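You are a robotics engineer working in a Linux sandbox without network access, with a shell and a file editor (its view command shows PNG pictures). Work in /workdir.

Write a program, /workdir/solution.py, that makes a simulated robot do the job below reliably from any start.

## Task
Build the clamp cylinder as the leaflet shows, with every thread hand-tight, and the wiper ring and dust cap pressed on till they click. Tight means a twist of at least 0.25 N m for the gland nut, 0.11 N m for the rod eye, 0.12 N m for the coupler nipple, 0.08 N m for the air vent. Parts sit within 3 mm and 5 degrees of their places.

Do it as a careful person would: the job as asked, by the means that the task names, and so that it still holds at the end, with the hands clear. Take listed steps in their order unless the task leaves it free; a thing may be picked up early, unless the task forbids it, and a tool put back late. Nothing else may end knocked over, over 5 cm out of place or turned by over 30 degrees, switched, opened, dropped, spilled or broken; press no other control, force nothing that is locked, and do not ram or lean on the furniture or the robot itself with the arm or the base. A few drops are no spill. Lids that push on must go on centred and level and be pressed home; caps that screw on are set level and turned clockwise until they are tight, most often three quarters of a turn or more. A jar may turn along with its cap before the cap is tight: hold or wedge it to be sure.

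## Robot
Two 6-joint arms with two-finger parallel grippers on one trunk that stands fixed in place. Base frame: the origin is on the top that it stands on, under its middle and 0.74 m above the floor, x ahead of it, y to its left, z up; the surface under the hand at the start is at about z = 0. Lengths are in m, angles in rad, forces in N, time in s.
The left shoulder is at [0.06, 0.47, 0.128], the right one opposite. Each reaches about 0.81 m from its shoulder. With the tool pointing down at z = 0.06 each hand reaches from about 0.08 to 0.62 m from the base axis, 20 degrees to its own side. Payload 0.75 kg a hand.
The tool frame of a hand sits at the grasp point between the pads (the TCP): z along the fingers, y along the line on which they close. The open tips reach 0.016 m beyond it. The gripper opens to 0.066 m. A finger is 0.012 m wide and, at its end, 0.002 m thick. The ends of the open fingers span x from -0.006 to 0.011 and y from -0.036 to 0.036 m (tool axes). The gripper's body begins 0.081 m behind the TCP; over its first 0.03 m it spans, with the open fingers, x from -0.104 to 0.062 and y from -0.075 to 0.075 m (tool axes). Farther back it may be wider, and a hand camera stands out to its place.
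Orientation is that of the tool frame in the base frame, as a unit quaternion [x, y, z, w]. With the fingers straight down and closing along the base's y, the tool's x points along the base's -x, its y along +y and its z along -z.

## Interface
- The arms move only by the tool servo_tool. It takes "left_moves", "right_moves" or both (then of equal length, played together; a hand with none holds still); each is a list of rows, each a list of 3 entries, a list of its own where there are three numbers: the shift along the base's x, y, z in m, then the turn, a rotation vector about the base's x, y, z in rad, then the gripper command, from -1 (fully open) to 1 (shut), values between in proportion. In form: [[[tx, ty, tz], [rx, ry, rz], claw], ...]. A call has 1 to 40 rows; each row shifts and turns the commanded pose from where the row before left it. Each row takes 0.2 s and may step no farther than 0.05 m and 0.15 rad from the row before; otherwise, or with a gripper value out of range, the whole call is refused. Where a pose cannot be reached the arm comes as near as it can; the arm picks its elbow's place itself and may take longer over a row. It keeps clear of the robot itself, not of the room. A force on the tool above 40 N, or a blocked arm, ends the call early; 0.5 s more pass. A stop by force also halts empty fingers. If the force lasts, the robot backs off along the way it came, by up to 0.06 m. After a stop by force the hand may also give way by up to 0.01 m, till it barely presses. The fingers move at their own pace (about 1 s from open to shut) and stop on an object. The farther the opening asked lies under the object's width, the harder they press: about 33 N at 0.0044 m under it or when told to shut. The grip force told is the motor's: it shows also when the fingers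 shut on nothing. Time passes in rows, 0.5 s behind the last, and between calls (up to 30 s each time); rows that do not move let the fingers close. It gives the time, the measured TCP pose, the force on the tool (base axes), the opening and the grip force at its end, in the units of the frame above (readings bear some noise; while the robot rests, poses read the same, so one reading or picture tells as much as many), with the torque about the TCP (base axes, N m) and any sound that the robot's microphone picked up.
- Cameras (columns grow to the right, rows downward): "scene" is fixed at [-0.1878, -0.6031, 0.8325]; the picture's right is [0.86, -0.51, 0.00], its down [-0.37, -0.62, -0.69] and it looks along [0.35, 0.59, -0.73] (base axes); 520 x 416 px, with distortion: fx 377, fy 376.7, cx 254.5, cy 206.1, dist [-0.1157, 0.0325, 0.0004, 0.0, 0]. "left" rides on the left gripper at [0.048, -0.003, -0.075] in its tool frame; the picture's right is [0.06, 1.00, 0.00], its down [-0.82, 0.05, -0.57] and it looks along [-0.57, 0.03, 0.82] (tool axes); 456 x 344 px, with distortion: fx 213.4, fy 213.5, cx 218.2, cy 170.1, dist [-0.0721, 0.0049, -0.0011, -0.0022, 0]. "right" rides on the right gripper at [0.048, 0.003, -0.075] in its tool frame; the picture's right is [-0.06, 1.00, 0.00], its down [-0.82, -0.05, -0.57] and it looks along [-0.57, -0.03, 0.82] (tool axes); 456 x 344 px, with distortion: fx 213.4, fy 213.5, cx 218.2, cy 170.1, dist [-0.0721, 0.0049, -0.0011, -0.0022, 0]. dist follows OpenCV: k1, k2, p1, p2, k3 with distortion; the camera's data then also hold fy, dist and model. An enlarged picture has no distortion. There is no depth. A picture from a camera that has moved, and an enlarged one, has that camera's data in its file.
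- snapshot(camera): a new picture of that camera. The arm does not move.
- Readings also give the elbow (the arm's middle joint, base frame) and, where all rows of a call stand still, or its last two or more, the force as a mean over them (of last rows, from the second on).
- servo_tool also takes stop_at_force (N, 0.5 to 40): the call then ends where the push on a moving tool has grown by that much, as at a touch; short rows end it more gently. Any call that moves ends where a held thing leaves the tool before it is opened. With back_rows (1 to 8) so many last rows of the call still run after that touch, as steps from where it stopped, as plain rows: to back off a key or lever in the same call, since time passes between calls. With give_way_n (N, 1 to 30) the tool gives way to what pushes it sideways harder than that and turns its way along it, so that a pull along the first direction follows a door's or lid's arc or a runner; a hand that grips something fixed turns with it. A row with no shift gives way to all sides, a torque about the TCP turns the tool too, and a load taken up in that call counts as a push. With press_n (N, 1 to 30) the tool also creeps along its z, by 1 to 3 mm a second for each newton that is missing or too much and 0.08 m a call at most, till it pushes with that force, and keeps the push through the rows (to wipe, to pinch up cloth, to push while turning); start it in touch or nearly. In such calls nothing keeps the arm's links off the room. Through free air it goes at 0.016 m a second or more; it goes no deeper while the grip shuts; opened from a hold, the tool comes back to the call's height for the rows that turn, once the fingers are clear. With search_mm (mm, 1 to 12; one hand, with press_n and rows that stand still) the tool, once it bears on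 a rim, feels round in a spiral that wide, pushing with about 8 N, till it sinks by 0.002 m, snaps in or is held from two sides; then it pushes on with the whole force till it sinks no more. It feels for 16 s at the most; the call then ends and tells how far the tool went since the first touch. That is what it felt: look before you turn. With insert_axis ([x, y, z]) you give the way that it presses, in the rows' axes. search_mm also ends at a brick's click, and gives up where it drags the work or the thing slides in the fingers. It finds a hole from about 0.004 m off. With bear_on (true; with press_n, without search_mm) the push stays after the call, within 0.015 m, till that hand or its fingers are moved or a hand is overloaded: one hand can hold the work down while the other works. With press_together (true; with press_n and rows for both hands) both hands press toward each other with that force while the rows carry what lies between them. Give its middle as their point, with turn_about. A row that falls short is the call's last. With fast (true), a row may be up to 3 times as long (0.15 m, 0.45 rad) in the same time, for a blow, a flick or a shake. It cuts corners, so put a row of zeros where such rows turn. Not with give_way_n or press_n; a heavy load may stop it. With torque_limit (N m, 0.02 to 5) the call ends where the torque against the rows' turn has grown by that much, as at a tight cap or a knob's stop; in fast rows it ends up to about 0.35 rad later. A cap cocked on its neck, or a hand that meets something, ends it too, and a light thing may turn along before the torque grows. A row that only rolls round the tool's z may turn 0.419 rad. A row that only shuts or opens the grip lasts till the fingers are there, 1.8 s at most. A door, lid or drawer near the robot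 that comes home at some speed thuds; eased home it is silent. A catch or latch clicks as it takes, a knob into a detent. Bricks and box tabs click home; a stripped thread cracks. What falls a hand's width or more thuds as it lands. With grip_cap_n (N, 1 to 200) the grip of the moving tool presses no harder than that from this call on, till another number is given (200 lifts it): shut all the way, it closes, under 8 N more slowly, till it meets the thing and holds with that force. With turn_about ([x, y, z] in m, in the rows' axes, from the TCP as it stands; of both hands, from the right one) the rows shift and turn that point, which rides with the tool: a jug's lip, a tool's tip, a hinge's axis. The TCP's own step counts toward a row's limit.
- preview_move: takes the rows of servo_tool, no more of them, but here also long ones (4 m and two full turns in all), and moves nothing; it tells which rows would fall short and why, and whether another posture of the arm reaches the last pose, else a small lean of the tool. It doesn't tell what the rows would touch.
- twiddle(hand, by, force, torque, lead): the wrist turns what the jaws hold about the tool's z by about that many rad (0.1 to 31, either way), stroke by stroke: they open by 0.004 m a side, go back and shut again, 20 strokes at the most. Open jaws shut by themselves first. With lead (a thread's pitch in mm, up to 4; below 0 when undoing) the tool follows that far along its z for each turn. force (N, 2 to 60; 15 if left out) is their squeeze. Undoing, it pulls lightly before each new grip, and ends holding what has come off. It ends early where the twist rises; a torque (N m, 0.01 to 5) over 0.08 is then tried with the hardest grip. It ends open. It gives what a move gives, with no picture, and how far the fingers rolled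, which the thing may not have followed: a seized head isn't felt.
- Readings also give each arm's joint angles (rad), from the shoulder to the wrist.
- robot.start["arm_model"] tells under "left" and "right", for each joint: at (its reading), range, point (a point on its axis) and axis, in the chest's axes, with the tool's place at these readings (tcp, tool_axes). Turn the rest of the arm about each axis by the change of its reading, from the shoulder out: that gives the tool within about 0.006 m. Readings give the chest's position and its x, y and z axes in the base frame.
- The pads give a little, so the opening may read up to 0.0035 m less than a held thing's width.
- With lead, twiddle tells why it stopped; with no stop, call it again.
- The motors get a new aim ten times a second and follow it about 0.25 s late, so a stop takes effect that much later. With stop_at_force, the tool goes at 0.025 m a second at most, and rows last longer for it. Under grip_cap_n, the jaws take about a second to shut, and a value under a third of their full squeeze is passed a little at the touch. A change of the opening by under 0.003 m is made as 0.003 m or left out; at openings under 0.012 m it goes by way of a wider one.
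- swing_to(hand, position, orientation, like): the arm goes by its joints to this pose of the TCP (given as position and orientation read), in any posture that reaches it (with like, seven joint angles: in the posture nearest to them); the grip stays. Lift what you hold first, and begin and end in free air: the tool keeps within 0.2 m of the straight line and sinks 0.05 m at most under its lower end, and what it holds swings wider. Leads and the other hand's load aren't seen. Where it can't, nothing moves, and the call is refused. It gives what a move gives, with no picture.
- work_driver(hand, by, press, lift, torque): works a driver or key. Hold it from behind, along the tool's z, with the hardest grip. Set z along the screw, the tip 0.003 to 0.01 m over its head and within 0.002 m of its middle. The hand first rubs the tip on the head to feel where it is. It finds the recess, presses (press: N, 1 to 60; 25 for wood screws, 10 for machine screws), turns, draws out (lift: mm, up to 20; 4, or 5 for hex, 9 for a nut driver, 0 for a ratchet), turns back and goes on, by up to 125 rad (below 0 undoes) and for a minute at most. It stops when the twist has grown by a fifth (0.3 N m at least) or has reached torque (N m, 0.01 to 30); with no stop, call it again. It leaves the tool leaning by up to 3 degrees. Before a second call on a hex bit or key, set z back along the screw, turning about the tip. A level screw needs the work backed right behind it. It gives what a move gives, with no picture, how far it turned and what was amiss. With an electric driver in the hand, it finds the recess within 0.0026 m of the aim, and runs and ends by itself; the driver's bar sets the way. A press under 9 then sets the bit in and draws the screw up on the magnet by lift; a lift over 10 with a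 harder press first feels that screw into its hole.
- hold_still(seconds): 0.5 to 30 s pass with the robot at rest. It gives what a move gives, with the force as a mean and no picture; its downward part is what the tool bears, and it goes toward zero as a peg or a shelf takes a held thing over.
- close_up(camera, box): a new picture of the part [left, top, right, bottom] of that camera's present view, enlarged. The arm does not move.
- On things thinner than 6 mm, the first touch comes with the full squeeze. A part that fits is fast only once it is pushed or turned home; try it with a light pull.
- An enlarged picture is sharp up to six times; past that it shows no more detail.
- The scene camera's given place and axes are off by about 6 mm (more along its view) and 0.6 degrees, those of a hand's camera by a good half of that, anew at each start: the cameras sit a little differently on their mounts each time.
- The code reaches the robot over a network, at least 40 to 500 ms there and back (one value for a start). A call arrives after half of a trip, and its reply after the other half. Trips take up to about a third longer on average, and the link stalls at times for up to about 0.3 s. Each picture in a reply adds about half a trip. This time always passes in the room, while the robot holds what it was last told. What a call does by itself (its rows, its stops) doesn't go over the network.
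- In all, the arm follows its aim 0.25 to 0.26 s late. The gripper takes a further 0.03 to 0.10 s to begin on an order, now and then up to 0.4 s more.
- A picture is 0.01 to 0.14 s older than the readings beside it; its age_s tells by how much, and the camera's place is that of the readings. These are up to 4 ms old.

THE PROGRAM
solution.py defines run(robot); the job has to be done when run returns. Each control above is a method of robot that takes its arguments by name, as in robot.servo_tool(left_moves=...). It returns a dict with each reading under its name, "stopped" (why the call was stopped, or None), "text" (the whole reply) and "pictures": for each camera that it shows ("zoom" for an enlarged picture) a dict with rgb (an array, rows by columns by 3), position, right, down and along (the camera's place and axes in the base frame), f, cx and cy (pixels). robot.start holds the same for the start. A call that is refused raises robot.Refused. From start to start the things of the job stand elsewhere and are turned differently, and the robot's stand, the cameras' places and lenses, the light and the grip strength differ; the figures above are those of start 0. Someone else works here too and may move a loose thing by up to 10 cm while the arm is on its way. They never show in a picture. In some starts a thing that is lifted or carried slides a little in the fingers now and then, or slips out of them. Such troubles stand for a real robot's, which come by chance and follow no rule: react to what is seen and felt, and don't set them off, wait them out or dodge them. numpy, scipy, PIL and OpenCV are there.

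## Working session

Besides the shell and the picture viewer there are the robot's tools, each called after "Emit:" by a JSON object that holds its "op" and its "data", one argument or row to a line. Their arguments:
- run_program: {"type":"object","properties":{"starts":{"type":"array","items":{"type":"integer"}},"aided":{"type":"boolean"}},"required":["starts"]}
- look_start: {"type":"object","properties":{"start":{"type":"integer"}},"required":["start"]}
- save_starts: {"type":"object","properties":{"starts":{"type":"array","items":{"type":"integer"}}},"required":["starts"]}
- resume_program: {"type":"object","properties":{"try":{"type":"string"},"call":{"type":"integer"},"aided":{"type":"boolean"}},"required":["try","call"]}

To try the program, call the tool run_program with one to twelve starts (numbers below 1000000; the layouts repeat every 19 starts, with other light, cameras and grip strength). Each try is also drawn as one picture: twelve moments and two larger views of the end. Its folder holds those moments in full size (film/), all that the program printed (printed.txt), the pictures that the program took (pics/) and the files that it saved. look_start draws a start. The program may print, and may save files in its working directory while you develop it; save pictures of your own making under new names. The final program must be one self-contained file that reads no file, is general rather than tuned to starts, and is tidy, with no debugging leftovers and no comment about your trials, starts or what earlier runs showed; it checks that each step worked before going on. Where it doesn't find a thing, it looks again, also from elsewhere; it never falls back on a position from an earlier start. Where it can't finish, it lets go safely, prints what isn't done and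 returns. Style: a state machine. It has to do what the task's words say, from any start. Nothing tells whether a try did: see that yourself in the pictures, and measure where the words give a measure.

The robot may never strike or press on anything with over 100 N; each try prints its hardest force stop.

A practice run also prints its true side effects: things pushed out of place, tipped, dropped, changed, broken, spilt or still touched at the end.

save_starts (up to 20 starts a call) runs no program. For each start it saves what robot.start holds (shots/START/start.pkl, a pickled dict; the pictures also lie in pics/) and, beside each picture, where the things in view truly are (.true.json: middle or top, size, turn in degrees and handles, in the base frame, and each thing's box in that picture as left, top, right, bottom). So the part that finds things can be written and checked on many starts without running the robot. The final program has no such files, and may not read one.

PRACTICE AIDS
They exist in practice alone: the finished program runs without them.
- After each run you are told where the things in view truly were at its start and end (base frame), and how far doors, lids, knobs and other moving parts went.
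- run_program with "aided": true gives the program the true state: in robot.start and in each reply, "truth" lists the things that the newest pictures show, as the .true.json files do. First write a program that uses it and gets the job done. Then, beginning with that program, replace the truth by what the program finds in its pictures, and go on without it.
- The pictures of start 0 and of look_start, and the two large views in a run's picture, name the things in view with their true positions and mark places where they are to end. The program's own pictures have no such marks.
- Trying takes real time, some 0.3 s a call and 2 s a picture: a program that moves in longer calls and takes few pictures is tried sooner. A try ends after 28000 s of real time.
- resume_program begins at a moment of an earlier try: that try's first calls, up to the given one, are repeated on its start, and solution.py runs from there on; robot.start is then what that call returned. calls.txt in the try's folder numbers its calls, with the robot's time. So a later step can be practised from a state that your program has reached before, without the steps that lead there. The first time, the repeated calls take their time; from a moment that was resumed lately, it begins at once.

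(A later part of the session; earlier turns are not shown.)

```bash
cd /workdir; cat src/80_job.py
```

```text
# ---------------------------------------------------------------- the job

class Job:
    """The state machine.  A state is a method that returns the next state."""

    PATIENCE = 30       # grasps and troubles with one part before giving up
    HOVER = 36 * MM     # from this far above a grasp, the open hand can turn freely

    def __init__(self, robot):
        self.world = World(robot)
        self.planner = Planner(self.world)
        self.todo = list(self.world.parts)
        self.arm, self.part, self.grasp = self.world.arms[0], self.todo[0], None
        self.cell = None        # where on the table the part is to be set down
        self.yaw = 0.0          # the hand's yaw as it sets down or inserts the part
        self.gap = 0.0          # the fingers' opening when they last had the part for sure
        self.mounts = False     # whether the present grasp is meant to mount the part
        self.levels = []        # the part's height each time the hand had it in its place
        self.fast = False       # whether the part has clicked or become tight
        self.efforts = self.tries = 0
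        self.state = self.survey

    def run(self):
        while self.state:
            try:
                self.state = self.state()
            except Trouble as trouble:
                print(f"{self.state.__name__}: {trouble}")
                self.efforts += 8 if "force" in str(trouble) else 1
                if self.efforts < self.PATIENCE + 9:
                    self.state = self.recover
                else:
                    self.state = None if self.state == self.stop else self.stop
        print("Not done: " + ", ".join(map(str, self.todo)) if self.todo else "The cylinder is built.")

    @property
    def height(self):
        """How high the foot of the part is above the table."""
        return self.part.pose[2, 3]

    @property
    def skew(self):
        """How far the rod eye has to turn clockwise to lie along the body; 0 for other parts."""
        angle = heading((inverse(self.world.base.pose) @ self.part.pose)[:3, 0])
        return (angle + 0.05) % PI - 0.05 if self.part.flats == 2 else 0

    @property
    def slipped(self):
        """Whether the fingers have closed further: on nothing, or on what the part goes over."""
        return self.arm.gap < self.gap - 4 * MM

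    # states

    def survey(self):
        """Looks over the table, and again for each thing that has not been seen twice and clearly."""
        self.world.survey()
        for thing in self.world.things:
            if thing.trust <= SURE or thing.spot.times_seen < 2:
                thing.trust = min(thing.trust, SURE)
                self.world.find(thing)
        return self.choose

    def choose(self):
        """Finds the next part and plans how to take it."""
        if not self.todo or self.efforts >= self.PATIENCE:
            return self.stop
        self.efforts += 1
        self.part, self.fast, self.levels, self.tries = self.todo[0], False, [], 0
        self.locate(self.world.base)
        self.locate(self.part)
        self.grasp, self.mounts = self.planner.plan(self.part)
        if self.grasp is None:
            self.part.lose()
            raise Trouble(f"no way to take the {self.part}")
        self.arm, self.part = self.grasp.arm, self.grasp.part
        return self.pick

    def pick(self):
        world, arm, part, grasp = self.world, self.arm, self.part, self.grasp
        self.planner.failed.append(grasp.tool)
        arm.aim_gap(grasp.gap)
        world.reach(arm, raised(grasp.tool, grasp.rise))
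        self.look_at(part)
        moved = difference(part.pose, grasp.pose)
        if norm(moved[:3]) > 8 * MM or abs(moved[5]) > 0.2:
            self.planner.failed.pop()
            return self.choose
        self.grasp = Grasp(arm, part, part.pose, grasp.yaw + moved[5], grasp.lean, grasp.turn, grasp.off)
        self.grip(self.grasp)
        self.moved(arm.lift(40 * MM))
        slide = self.look_at_load()
        self.planner.failed.pop()
        if slide > 10 * MM and stands(grasp.pose):
            return self.put_back
        return self.approach if self.mounts else self.stop_over

    def stop_over(self):
        """Takes the part to a free place for another grasp, and turns it if need be."""
        planner, part = self.planner, self.part
        _, self.cell, self.yaw = planner.stopover(self.grasp, part.local, planner.fitters(part))
        if self.cell is None:
            planner.failed.append(self.grasp.tool)
            return self.put_back
        self.world.reach(self.arm, raised(self.laying(), 25 * MM))
        return self.set_down

    def put_back(self):
        grasp = self.grasp
        grasp.turn, self.cell, self.yaw = 0.0, carry(grasp.pose, self.part.centre), grasp.yaw
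        if norm((self.laying() - self.arm.tool)[:2, 3]) > 10 * MM:
            self.world.reach(self.arm, raised(self.laying(), 25 * MM))
        return self.set_down

    def set_down(self):
        """Lowers the part until the table bears it, and lets go."""
        planner, arm, part = self.planner, self.arm, self.part
        self.look_at_load()
        goal = self.laying()
        planner.failed.append(goal)
        self.descend(goal, (12 * MM, 5 * MM))
        arm.settle(raised(goal, 4 * MM), aside=3 * MM)
        stalls = 0
        while arm.tool[2, 3] > goal[2, 3] - 0.5 * MM and stalls <= (arm.tool[2, 3] > goal[2, 3] + 1.5 * MM):
            before = arm.tool
            self.moved(arm.line(raised(before, -2 * MM)))
            stalls += arm.tool[2, 3] > before[2, 3] - 0.5 * MM
        part.put_at(part.levelled(part.pose))
        planner.carried += [] if self.grasp.turn else [part]
        arm.set_gap(self.grasp.width + 16 * MM)
        self.moved(arm.lift(Grasp(arm, part, part.pose, self.yaw, self.grasp.lean - self.grasp.turn).rise))
        self.look_at(part)
        planner.failed.pop()
        return self.choose

    def approach(self):
        """Brings the part over its place and measures both."""
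        world, arm, part = self.world, self.arm, self.part
        self.locate(world.base)
        ease, self.yaw = self.planner.mounting(arm, part, part.local)
        if ease == -np.inf:
            return self.stop_over
        world.reach(arm, self.aim(part.rims[0] + 12 * MM))
        if self.look_at_load() > 8 * MM or not self.mounts:
            raise Trouble(f"the {part} has slid in the fingers")
        self.look_at(world.base)
        world.link.clicked = False
        return self.insert

    def insert(self):
        """Lowers the part past the rims on its way."""
        arm, part = self.arm, self.part
        for rim in part.rims:
            if self.height > rim + 2 * MM:
                self.lower(rim + 4 * MM)
                arm.settle(self.aim(rim + 4 * MM), ahead=part.local[2, 3])
            if not self.lower(max(rim - 5 * MM, part.entry)) and self.height > rim - 1.5 * MM:
                arm.press(10, search_mm=4)
                arm.relax()
                if self.height > rim - 1.5 * MM:
                    raise Trouble(f"the {part} catches on its way")
        self.lower(part.entry)
        self.levels = [self.height]
        wobbles = norm(carry(part.local, [0 * Z, Z * part.waist])[:, :2], axis=1).max() > 2.5 * MM
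        return self.let_go if part.torque and wobbles else self.fasten

    def fasten(self):
        if self.part.torque:
            return self.align if self.fast else self.screw
        return self.press if self.part.push or self.part.clicks or len(self.levels) > 1 else self.let_go

    def press(self):
        """Pushes the held part home, as hard as the fingers hold it.  One in the barrel is wriggled."""
        options = {"search_mm": 4} if self.part.sinks else {}
        self.push(20 if self.part.clicks else min(5 + 5 * len(self.levels), 25), **options)
        return self.let_go

    def tamp(self):
        """Pushes a part that is not home yet from above, with the finger tips."""
        arm, part = self.arm, self.part
        grasp = self.planner.seated(arm, part)
        top = raised(grasp.tool, part.size[2] - part.waist + part.depth)
        self.hover(grasp)
        arm.set_gap(part.tips)
        self.descend(top, [5 * MM])
        if not arm.settle(raised(top, 3 * MM), MM):
            raise Trouble(f"the hand cannot get at the {part}")
        self.levels.append(self.height)
        self.push(30)
        if part.clicks:
            self.judge(self.world.link.clicked)
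        self.world.base.may_have_slid()
        self.moved(arm.lift(20 * MM))
        arm.set_gap(part.width + 8 * MM)
        return self.check

    def screw(self):
        """One stroke of the hand: brisk while the seat is far, slow near it, and at last by feel.

        It presses where the thread has yet to catch, and where the rod would turn along.
        """
        arm, part = self.arm, self.part
        start, stop = arm.q[5], None
        end = start + self.planner.free_roll(arm, arm.q, 1) - 0.15
        near = start + (self.height - part.seat - 1.2 * MM) / part.pitch * 2 * PI
        pressed = part.push or self.height > self.levels[0] - part.pitch
        while arm.q[5] < end - 0.1 and not stop:
            brisk = arm.q[5] < near - 0.3
            angle = (min(near, end) if brisk else end) - arm.q[5]
            options = {"press_n": max(3, part.push * (0.5 if brisk else 0.8))} if pressed else {}
            sink = 0 if pressed else angle / 2 / PI * part.pitch
            options["torque_limit"] = 0.08 + part.torque / 2
            stop = arm.roll(angle, 0.14 if brisk else 0.06, sink, **options)
        self.efforts += (arm.q[5] - start) / 2 / PI * part.pitch / (1.5 * MM)
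        if stop and "torque" not in stop:
            raise Trouble(stop)
        if stop or part.push and arm.q[5] > near:
            self.judge(self.tighten())
        if pressed:
            arm.relax()
        return self.align if self.fast else self.let_go

    def align(self):
        """Turns the eye, and the rod with it, on until it lies along the body; it lags the hand a little."""
        if self.skew > 0.02:
            angle = min(self.skew + 0.02, self.planner.free_roll(self.arm, self.arm.q, 1))
            self.moved(self.arm.roll(angle, 0.1))
        return self.let_go

    def let_go(self):
        arm, part, base = self.arm, self.part, self.world.base
        part.put_on(base, frame(part.port + Z * self.height, (inverse(base.pose) @ part.pose)[:3, :3]))
        base.may_have_slid()
        arm.set_gap(part.width + (16 if part.flats else 8) * MM)
        self.moved(arm.lift(self.HOVER))
        return self.check

    def check(self):
        """Looks whether the part is home.  If it may not be, the hand first turns back for a new grip."""
        world, arm, part = self.world, self.arm, self.part
        self.locate(world.base)
        self.hover(self.planner.seated(arm, part, part.torque and (not self.fast or self.skew > 0.05)))
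        base_shows = world.measure(arm, world.base)
        if not world.measure_mounted(arm, part):
            missing = part if base_shows else world.base
            if missing is not part or not (part.sinks and self.levels):
                missing.lose()
                raise Trouble(f"the {missing} is not in its place")
            part.local = frame(Z * part.seat)
        self.fast |= part.clicks and world.link.clicked
        if self.height > part.seat + part.play:
            self.fast = False
        elif self.skew < 0.05 and (self.fast or not (part.torque or part.clicks)):
            self.todo.pop(0)
            self.efforts, self.planner = 0, Planner(world)
            return self.choose
        self.efforts += 0.2 if part.torque else 2
        if self.efforts >= self.PATIENCE:
            return self.stop
        return self.tamp if part.tips and self.height < part.rims[0] - 8 * MM else self.regrip

    def regrip(self):
        """Takes the part anew where it sits, or where it has caught on its way."""
        grasp = self.planner.seated(self.arm, self.part)
        self.hover(grasp)
        self.grip(grasp)
        self.levels.append(self.height)
        if self.height < self.part.entry + 10 * MM:
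            return self.fasten
        self.yaw = grasp.yaw
        self.look_at_load()
        return self.insert

    def recover(self):
        """Frees the hand after a trouble and sees what has become of the part."""
        world, arm = self.world, self.arm
        part = world.load(arm)
        if part and self.levels:
            return self.let_go
        if part and world.base.pose is not None:
            x, y, z = carry(inverse(world.base.pose), part.pose[:3, 3]) - part.port
            entered = z < max(part.entry + 2 * MM, part.rims[0] + (2 if self.slipped else -5) * MM)
            if np.hypot(x, y) < 15 * MM and entered:                # a pull might take the rod along
                self.levels = [part.entry]
                return self.let_go
            if np.hypot(x, y) < 25 * MM:
                if arm.gap < 5 * MM:                                # it may have fallen into its place
                    return self.let_go
                world.base.may_have_slid()
                self.moved(arm.lift(max(part.rims[0] - z, 0) + 5 * MM))
        if part and arm.gap > 5 * MM:
            self.moved(arm.lift(15 * MM))
            return self.approach if self.mounts and self.efforts % 4 and self.efforts < self.PATIENCE \
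                else self.stop_over
        if part:
            part.lose()
        arm.set_gap(arm.gap + 16 * MM * (arm.claw > 0))
        self.moved(arm.lift(30 * MM))
        return self.check if self.part in self.todo and self.part.parent is world.base else self.choose

    def stop(self):
        """Puts down what the hand still holds, and takes the hand clear."""
        arm, part = self.arm, self.world.load(self.arm)
        if part:
            arm.line(raised(arm.tool, -carry(part.pose, part.points)[:, 2].min()), stop_at_force=12)
            part.put_at(part.pose)
            arm.set_gap(OPEN)
            arm.lift(50 * MM)
        self.world.park(arm)

    # what the states share

    def moved(self, stop):
        if stop:
            raise Trouble(stop)

    def locate(self, thing):
        if thing.pose is None and not self.world.find(thing):
            self.efforts += 3
            if thing is self.part:      # it may have fallen into its place
                thing.put_on(self.world.base, frame(thing.port + Z * thing.entry))
            raise Trouble(f"the {thing} is nowhere to be seen")

    def look_at(self, thing):
        if not self.world.measure(self.arm, thing):
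            thing.lose()
            raise Trouble(f"the {thing} is not where it was")

    def look_at_load(self):
        """Measures the held part; tells how far its foot has slid."""
        if self.arm.gap < 5 * MM:
            raise Trouble(f"the {self.part} is not in the fingers")
        self.gap, before = self.arm.gap, self.part.local
        self.mounts &= self.world.measure_held(self.arm, self.part)
        return norm((self.part.local - before)[:3, 3])

    def hover(self, grasp):
        """Brings the hand over a grasp, by a mere turn where that will do."""
        arm, goal = self.arm, raised(grasp.tool, self.HOVER)
        angle = arm.solve(grasp.tool)[5] - arm.q[5]
        free = self.planner.free_roll(arm, arm.q, np.sign(angle))
        if norm((arm.tool - goal)[:3, 3]) > 12 * MM or abs(angle) > free + 0.2:
            self.world.reach(arm, goal)
        elif abs(angle) > 0.15:
            self.moved(arm.roll(angle, 0.4))

    def descend(self, goal, heights):
        """Lowers the hand in stages to some heights above a pose."""
        for height in heights:
            for _ in range(2):
                self.moved(self.arm.line(raised(goal, height)))
                if self.arm.tool[2, 3] < goal[2, 3] + height + 8 * MM:
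                    break
            else:
                raise Trouble("something is in the hand's way")

    def grip(self, grasp):
        arm, part = self.arm, self.part
        above = arm.tool[2, 3] - grasp.tool[2, 3]
        self.descend(grasp.tool, [height for height in (14 * MM, 5 * MM) if height < above])
        aside = 1.2 * MM if part.torque and stands(part.pose) or part.parent else 2 * MM
        if not arm.settle(grasp.tool, aside, 1.2 * MM if grasp.tool[2, 3] < 22 * MM else aside):
            raise Trouble(f"the hand cannot get at the {part}")
        arm.set_gap(0, grip_cap_n=part.squeeze)
        if abs(arm.gap - grasp.width + 1.5 * MM) > 5 * MM:
            raise Trouble(f"the fingers did not close on the {part}")
        self.gap, local = arm.gap, inverse(arm.tool) @ part.pose
        part.put_on(arm, frame(-Y * np.mean(part.between_pads(local))) @ local)

    def laying(self):
        return self.planner.laying(self.grasp, self.part.local, self.cell, self.yaw)

    def aim(self, height):
        return self.planner.over_port(self.part, self.part.local, self.yaw, height)

    def lower(self, height):
        """Lowers the held part in short stages; tells whether it got that far."""
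        stalls = 0
        while self.height > height + 1.2 * MM and stalls < 2:
            before = self.height
            way = min(before - height, 14 * MM)
            self.moved(self.arm.line(self.aim(before - way), 4 * MM))
            if self.slipped:
                raise Trouble(f"the {self.part} has slipped from the fingers")
            stalls = stalls + 1 if before - self.height < 0.3 * way else 0
        return stalls < 2

    def judge(self, fast):
        """Takes in how a full effort ended.  After many at its seat, a part is as fast as it gets."""
        self.tries += self.levels[-1] < self.part.seat + (2 if self.part.clicks else 1) * MM
        self.fast = fast or self.tries > 3
        if self.fast and not fast:
            print(f"The {self.part} is at its seat, but it is not sure to be fast.")

    def push(self, most, **options):
        """Pushes harder and harder, up to some force or until it clicks."""
        for force in range(10, most + 1, 5):
            stop = self.arm.press(force, **options)
            if self.part.clicks and self.world.link.clicked or stop and not options:
                break
        self.arm.relax()

    def tighten(self):
        """Turns on in small steps, to well over the twist asked if the fingers hold; tells if it is tight."""
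        arm, part, twists = self.arm, self.part, [0.0]
        for push in np.linspace(1, 1.4, 13) * part.push:
            if arm.roll(0.02, 0.1, **({"press_n": push} if push else {})):
                break
            twists.append(arm.twist)
            if min(twists[-2] + 0.08, twists[-1]) > 1.7 * part.torque + WRIST_FRICTION + 0.04:
                break
        return np.convolve(twists, [0.5, 0.5]).max() > 1.3 * part.torque + WRIST_FRICTION


def run(robot):
    Job(robot).run()
```

```bash
cd /workdir; cat src/60_things.py src/30_shapes.py
```

```text
# ---------------------------------------------------------------- things and their recognition

SURE = 0.85     # the quality of a fit that leaves no doubt


class Thing:
    """A thing of the job.  It is at a spot, on a parent (thing or arm), or lost.

    It can rest on the table at each of its tilts, in degrees and the likeliest first;
    at a tilt below 0 it lies on its edge.  Once lost, a slender thing may also lean on something.
    """

    def __init__(self, name, tint, tilts=(0,), turned=False, clarity=0.78):
        self.name, self.tint, self.shape = name, tint, SHAPES[name]
        self.clarity = np.resize(clarity, 2)    # how well it usually shows, standing and lying
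        self.twists = [np.eye(4)]               # turns about its axis that are easily mistaken
        self.points = skin(self.shape, 4 * MM)
        low, high = self.points.min(0), self.points.max(0)
        self.centre, self.size = (low + high) / 2, high - low
        self.slender = bool(self.size[2] > 3 * self.size[0])
        self.tilts, self.turned = np.radians(tilts), turned
        self.spot = self.parent = self.local = None
        self.last_seen, self.trust = None, 0.0

    def __str__(self):
        return self.name

    @property
    def pose(self):
        if self.parent is not None:
            return None if self.parent.pose is None else self.parent.pose @ self.local
        return self.spot.pose if self.spot else None

    @property
    def middle(self):
        return carry(self.pose, self.centre)

    @property
    def body(self):
        return self.shape, self.pose

    @property
    def may_lean(self):
        return self.slender and self.last_seen is not None

    def put_at(self, pose):
        self.spot, self.parent = Spot(pose), None

    def may_have_slid(self):
        """Gives it a new spot, for which the earlier sightings do not count."""
        self.put_at(self.pose)

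    def put_on(self, parent, local):
        self.spot, self.parent, self.local, self.trust = None, parent, local, 1.0

    def lose(self):
        self.last_seen, self.trust = self.middle, 0.0
        self.spot = self.parent = None

    def resting(self, middle, yaw, tilt):
        """Its pose on the table with its middle over a point."""
        rotation = rot(Z * yaw) @ rot(X * abs(tilt)) @ rot(Z * PI / 2 * (tilt < 0))
        position = middle - rotation @ self.centre
        position[2] = -(self.points @ rotation[2]).min() if tilt else 0
        return frame(position, rotation)

    def leans(self, pose):
        return self.may_lean and 0.13 < angle_between(pose[:3, 2], Z) < 1.57

    def off_prop(self, pose, others):
        """If it leans, how far its upper half is from just touching the nearest of some bodies."""
        upper = self.points[self.points[:, 2] > self.centre[2]]
        return abs(clearance(carry(pose, upper), others)) if self.leans(pose) else 0.0

    def ways_to_rest(self, view, pixel):
        """The resting poses that show its middle at a pixel, or a point nearer its foot if it is slender."""
        shares, tilts = [1] + [0.15] * self.slender, self.tilts[:1 if self.last_seen is None else None]
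        if self.may_lean:
            shares, tilts = shares + [0.55], np.r_[tilts, np.radians([18, 32, 46, 62, 80])]
        for share, tilt in itertools.product(shares, tilts):
            alike = self.turned and abs(np.sin(tilt)) < 0.1
            for yaw in [0] if alike else np.arange(20) * PI / 10:
                pose = self.resting(np.zeros(3), yaw, tilt)
                point = carry(pose, share * self.centre)
                yield frame(view.on_level(pixel, point[2]) - point) @ pose

    def levelled(self, pose):
        """The resting pose nearest to a measured one."""
        tilt = angle_between(pose[:3, 2], Z)
        tilt = tilt if self.leans(pose) else self.tilts[np.argmin(abs(abs(self.tilts) - tilt))]
        yaw = heading(pose[:3, 2]) + PI / 2 if abs(np.sin(tilt)) > 0.1 else heading(pose[:3, 0])
        return self.resting(carry(pose, self.centre), yaw, tilt)


class Part(Thing):
    """A thing to be mounted, with heights in mm.

    The pads hold it at its waist, and the finger tips reach deeper by depth.
    Its foot goes down over the port, past the rims, to where it enters; from
    there it falls, is pushed, or is screwed to its seat.  Where a pinch is too
    weak for the push, the finger tips press on it from above, tips apart.
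    """

    def __init__(self, name, tint, tilts, waist, depth, width, rims, entry, seat, port=(0, 0),
                 flats=0, clarity=0.78, squeeze=200, push=0, clicks=False, torque=0, pitch=0, tips=0):
        super().__init__(name, tint, tilts, not flats, clarity)
        self.waist, self.depth, self.width = waist * MM, depth * MM, width * MM
        self.rims, self.entry, self.seat = np.array(rims) * MM, entry * MM, seat * MM
        self.port = np.r_[port[:2], 0] * MM
        self.flats, self.squeeze = flats, squeeze
        self.push, self.clicks, self.torque, self.pitch = push, clicks, torque, pitch * MM
        self.tips, self.sinks = tips * MM, entry - seat > 20
        self.play = (15 if self.sinks else 4 if push and not torque else 2.5) * MM
        self.twists += [spin(PI / 6)] * (flats == 6)

    def between_pads(self, local):
        """From where to where it reaches across the jaws, given its pose in the tool frame."""
        points = carry(local, self.points)
        points = points[abs(points[:, 0]) < max(14 * MM, abs(points[:, 0]).min() + 8 * MM)]
        across = points[points[:, 2] < max(TIP + 2 * MM, points[:, 2].min() + MM), 1]
        return across.min(), across.max()


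def parts_in_order():
    return [
        Part("air vent", "brass", (90, 0, 180), 14, 2.5, 17, [88], 84, 79.7, VENT_PORT,
             flats=6, clarity=0.66, torque=0.08, pitch=0.8),
        Part("coupler nipple", "grey", (90, 102.6, 0, 180), 15.5, 3, 22, [54], 48, 43.2, NIPPLE_PORT,
             flats=6, clarity=0.58, torque=0.12, pitch=1.3),
        Part("dust cap", "red", (0, 180, 90), 12, 5, 23, [84], 70, 65, NIPPLE_PORT,
             clicks=True, tips=11.5),
        Part("piston rod", "grey", (0, 95), 96, 6, 18, [112], 25, 24.5, clarity=0.63),
        Part("stop tube", "grey", (0, 90), 15, 6, 26, [183.5, 166], 104, 44.5),
        Part("return spring", "green", (0, 90), 26, 6, 35.4, [183.5, 112], 95, 44.5,
             clarity=(0.78, 0.55), squeeze=15),
        Part("guide bush", "brass", (0, 180, 77), 18, 5, 46, [183.5, 166, 112], 103, 98),
        Part("rod seal", "blue", (0, 90), 4, 2, 30, [183.5, 166], 122, 120, push=10, tips=22),
        Part("gland nut", "grey", (0, 180, 90), 14, 6, 58, [183.5, 137, 120, 112], 105.5, 99.4,
             torque=0.25, pitch=1.5),
        Part("wiper ring", "grey", (0, 180, 90), 6, 2.5, 35, [183.5, 159], 135, 131,
             clicks=True, tips=23.5),
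        Part("rod eye", "grey", (97, 0, -82), 35, 9, 16, [183.5], 175.5, 170.3,
             flats=2, clarity=0.66, push=20, torque=0.11, pitch=1.25)]


def square(half, steps):
    return grid(*[np.linspace(-half, half, 2 * steps + 1)] * 2)


def match(view, thing, guesses, reach, spread, others, expected=()):
    """The best fit of a thing at any expected pose or up to reach pixels from any guess.

    Its quality, about 1 for a true fit, joins the evidence of colour and edges.
    """
    def slide(pose, half, steps, edges):
        shifts = square(half, steps)
        merit = view.filling(thing.tint, (thing.shape, pose), others, shifts)
        if edges:
            _, pixels, normals = view.outline(thing.shape, pose, others)
            if len(pixels):
                merit = merit + view.agreement(pixels, normals, shifts, round(half / steps))
        middle = carry(pose, thing.centre)
        moved = view.on_level(view.project(middle) + shifts[merit.argmax()], middle[2])
        return merit.max(), frame(moved - middle) @ pose

    def propped(pose, half):
        """Swings a leaning thing about the line of sight and toward it, until it meets edges and a prop."""
        ray = unit(pose[:3, 3] - view.pose[:3, 3])
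        for toward, sway in ((0, 0.25), (1, 0.6), (0, 0.12), (1, 0.12)):
            axis = unit(np.cross(ray, pose[:3, 2])) if toward else ray
            swung = [slide(thing.levelled(nudged(pose, np.r_[0, 0, 0, axis * angle])), half, 6, True)
                     for angle in np.linspace(-sway, sway, 13)]
            pose = max(swung, key=lambda f: f[0] - 12 * thing.off_prop(f[1], others))[1]
        return pose

    found = sorted((slide(pose, reach, 8, thing.may_lean) for pose in guesses), key=lambda f: -f[0])
    best = None
    for pose in [*expected] + [pose for merit, pose in found[:4] if merit > max(0.15, found[0][0] - 0.2)]:
        half = max(reach / 5, 3 * MM / view.pixel_size(carry(pose, thing.centre)))
        pose = propped(pose, half) if thing.leans(pose) else slide(pose, half, 6, True)[1]
        loose = np.maximum(spread, np.array([0, 0, 3 * MM, 0.04, 0.04, 0]) * thing.leans(pose))
        fit = Fit(view, thing.shape, pose, loose, others, reach=max(2 * MM, thing.size.max() / 25))
        filling = view.filling(thing.tint, (thing.shape, fit.pose), others, np.zeros((1, 2)))[0]
        fit.quality = np.sqrt(max(filling, 0) * max(fit.score, 0)) / thing.clarity[int(abs(pose[2, 2]) < 0.9)]
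        fit.quality -= 10 * max(0, thing.off_prop(fit.pose, others) - 3 * MM)
        if best is None or fit.quality > best.quality:
            best = fit
    return best


def best_fit(view, shape, guesses, spread, others, enough, axes=np.eye(3)):
    """The best fit from the guesses, which come with the likeliest first; ever less is enough."""
    fits = []
    for guess in guesses:
        fits.append(Fit(view, shape, guess, spread, others, axes, 3 * MM))
        best = max(fits, key=lambda fit: fit.score + 0.06 * (fit is fits[0]))
        if best.score > enough:
            break
        enough = max(0.4, enough - 0.015)
    return best


def blobs(mask):
    """The pixels of each patch of a mask, the largest first."""
    count, labels = cv2.connectedComponents(mask.astype(np.uint8))
    sizes = np.bincount(labels.ravel())
    return [np.argwhere(labels == i)[:, ::-1]
            for i in sorted(range(1, count), key=lambda i: -sizes[i]) if sizes[i] > 20]


def grown(mask, pixels):
    return cv2.dilate(mask.astype(np.uint8), np.ones((2 * pixels + 1,) * 2, np.uint8)) > 0
# ---------------------------------------------------------------- the things, in mm

VENT_PORT, NIPPLE_PORT = (-60, 0, 88), (74, 0, 54)
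BARREL_TOP = 112 * MM
VENT_HOLE, NIPPLE_HOLE = (28, 0, 20), (-28, 0, 20)

SHAPES = {
    "cylinder body": [
        box((-61.8, 94.9), (-37.8, 37.8), (1.2, 11)),
        box((57, 91), (-17, 17), (12, 54)),
        box((-72, -20), (-12, 12), (67.1, 88)),
        Lathe([(25.9, 22), (25.9, 96.5), (23.4, 96.5), (23.4, 111.9)]),
        bore(20.8, 24.5, 111.9), bore(5.9, -12, 0, VENT_PORT), bore(7.5, -12, 0, NIPPLE_PORT),
        *(bore(5.4, 1, 12, (x, y, 0)) for x in (-50, 82) for y in (-27, 27))],
    "fitting holder": [
        box((-55, 55), (-26, 26), (0, 20)),
        bore(5.6, -15, 0, VENT_HOLE), bore(7.2, -15, 0, NIPPLE_HOLE)],
    "air vent": [
        Lathe([(3.5, 0), (4.8, 1.5), (4.8, 9)]), prism(6, 17, (9.3, 18.7)),
        Lathe([(7, 19), (5.5, 30)])],
    "coupler nipple": [
        Lathe([(5, 0), (6.5, 1.5), (6.5, 10)]), prism(6, 22, (10.5, 20.7)),
        Lathe([(7.4, 21), (7.4, 28.3)]), Lathe([(6.3, 28.3), (6.3, 31.3)]),
        Lathe([(7.4, 31.3), (7.4, 36.8), (6.8, 38.4), (5.5, 40)]), bore(3, 39.5, 40)],
    "dust cap": [Lathe([(11.5, 0), (11.5, 21), (10, 22.6)]), bore(8, 0, 19)],
    "piston rod": [
        Lathe([(19.5, 0.5), (19.5, 18)]),
        Lathe([(9, 18), (9, 142.6), (6, 145), (6, 157), (4, 159)])],
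    "stop tube": [Lathe([(13, 0.5), (13, 29.5)]), bore(9.5, 0.5, 29.5)],
    "return spring": [Lathe([(17.7, 1), (17.7, 52)]), bore(14.3, 1, 52)],
    "guide bush": [Lathe([(19.6, 0.5), (19.6, 14), (23, 14), (23, 21.6)]), bore(9.55, 0.5, 21.6)],
    "rod seal": [Lathe([(15, 0), (15, 8)]), bore(9.5, 0, 8)],
    "gland nut": [
        Lathe([(29, 0), (29, 28.4), (27, 32.9), (12.2, 32.9), (12.2, 39)]),
        bore(9.6, 29, 39), bore(24, 0, 29)],
    "wiper ring": [
        Lathe([(17.6, 0.3), (17.6, 10.1), (9.7, 11.8)]), bore(14, 0.3, 8), bore(9.55, 8, 11.8)],
    "rod eye": [
        Lathe([(12, 0), (12, 14.4), (8, 20)]), bore(6.5, 0, 13),
        Lathe([(15.4, -8), (16.9, -6.5), (16.9, 6.5), (15.4, 8)], (0, 0, 35), X * PI / 2),
        bore(7.6, -8, 8, (0, 0, 35), X * PI / 2)],
    "leaflet": [Block([(side * x, y, z) for side in (-1, 1)
                       for x, y, z in ((212, -96, 0), (212, 96, 0), (224, 96, 267), (224, 90, 267))])],
}

TRUNK = [
    Lathe([(51, 0), (51, 55), (42, 55), (42, 90)]),
    Lathe([(24, 0), (24, 700)], (20, 0, 30), -Y * 0.31)]
ARM_FOOT = [Lathe([(105, 0), (105, 11)]), Lathe([(67, 0), (67, 85)]), Lathe([(45, 85), (45, 160)]),
            box((-195, 0), (-50, 50), (0, 65))]
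KEEP_OUT = [Lathe([(96, 0), (109, 40), (100, 80), (94, 120), (80, 160), (70, 195)])]
WALLS = ([box((600, 800), (-800, 800), (0, 700)), box((-400, 800), (645, 800), (0, 700)),
          box((-400, 800), (-800, -645), (0, 700))], np.eye(4))

FINGERS = [[Block([(x, side * y, z) for xs, ys, z in (
    ((-2.7, 8.6), (0, 2.2), 15.8), ((-18, 22), (2, 24), -44),
    ((-21, 25), (4, 24), -62), ((-16, 20), (5, 26), -81)) for x in xs for y in ys])]
    for side in (-1, 1)]
PALM = [
    box((-35, 35), (-75, 75), (-115, -81)),
    box((-118, -30), (-28, 28), (-150, -83)),
    box((30, 62), (-10, 10), (-115, -68)),
    box((-32, 32), (-32, 32), (-225, -115))]


def skin(shape, spacing):
    return np.vstack([solid.skin(spacing) for solid in shape if not solid.cut])


FINGER_SKINS = [skin(finger, 5 * MM) for finger in FINGERS]
PALM_SKIN = np.vstack([skin(PALM, 12 * MM), grid(range(-28, 29, 8), range(-68, 69, 8), [-81]) * MM,
                       grid(range(-110, -35, 8), range(-20, 21, 8), [-83]) * MM])
LINK = [Lathe([(38, 0), (38, 305)])]


def fingers(gap):
    """Both fingers as bodies in the tool frame."""
    return [(finger, frame(Y * side * gap / 2)) for finger, side in zip(FINGERS, (-1, 1))]


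def hand_skin(gap):
    return np.vstack([PALM_SKIN, FINGER_SKINS[0] - Y * gap / 2, FINGER_SKINS[1] + Y * gap / 2])
```

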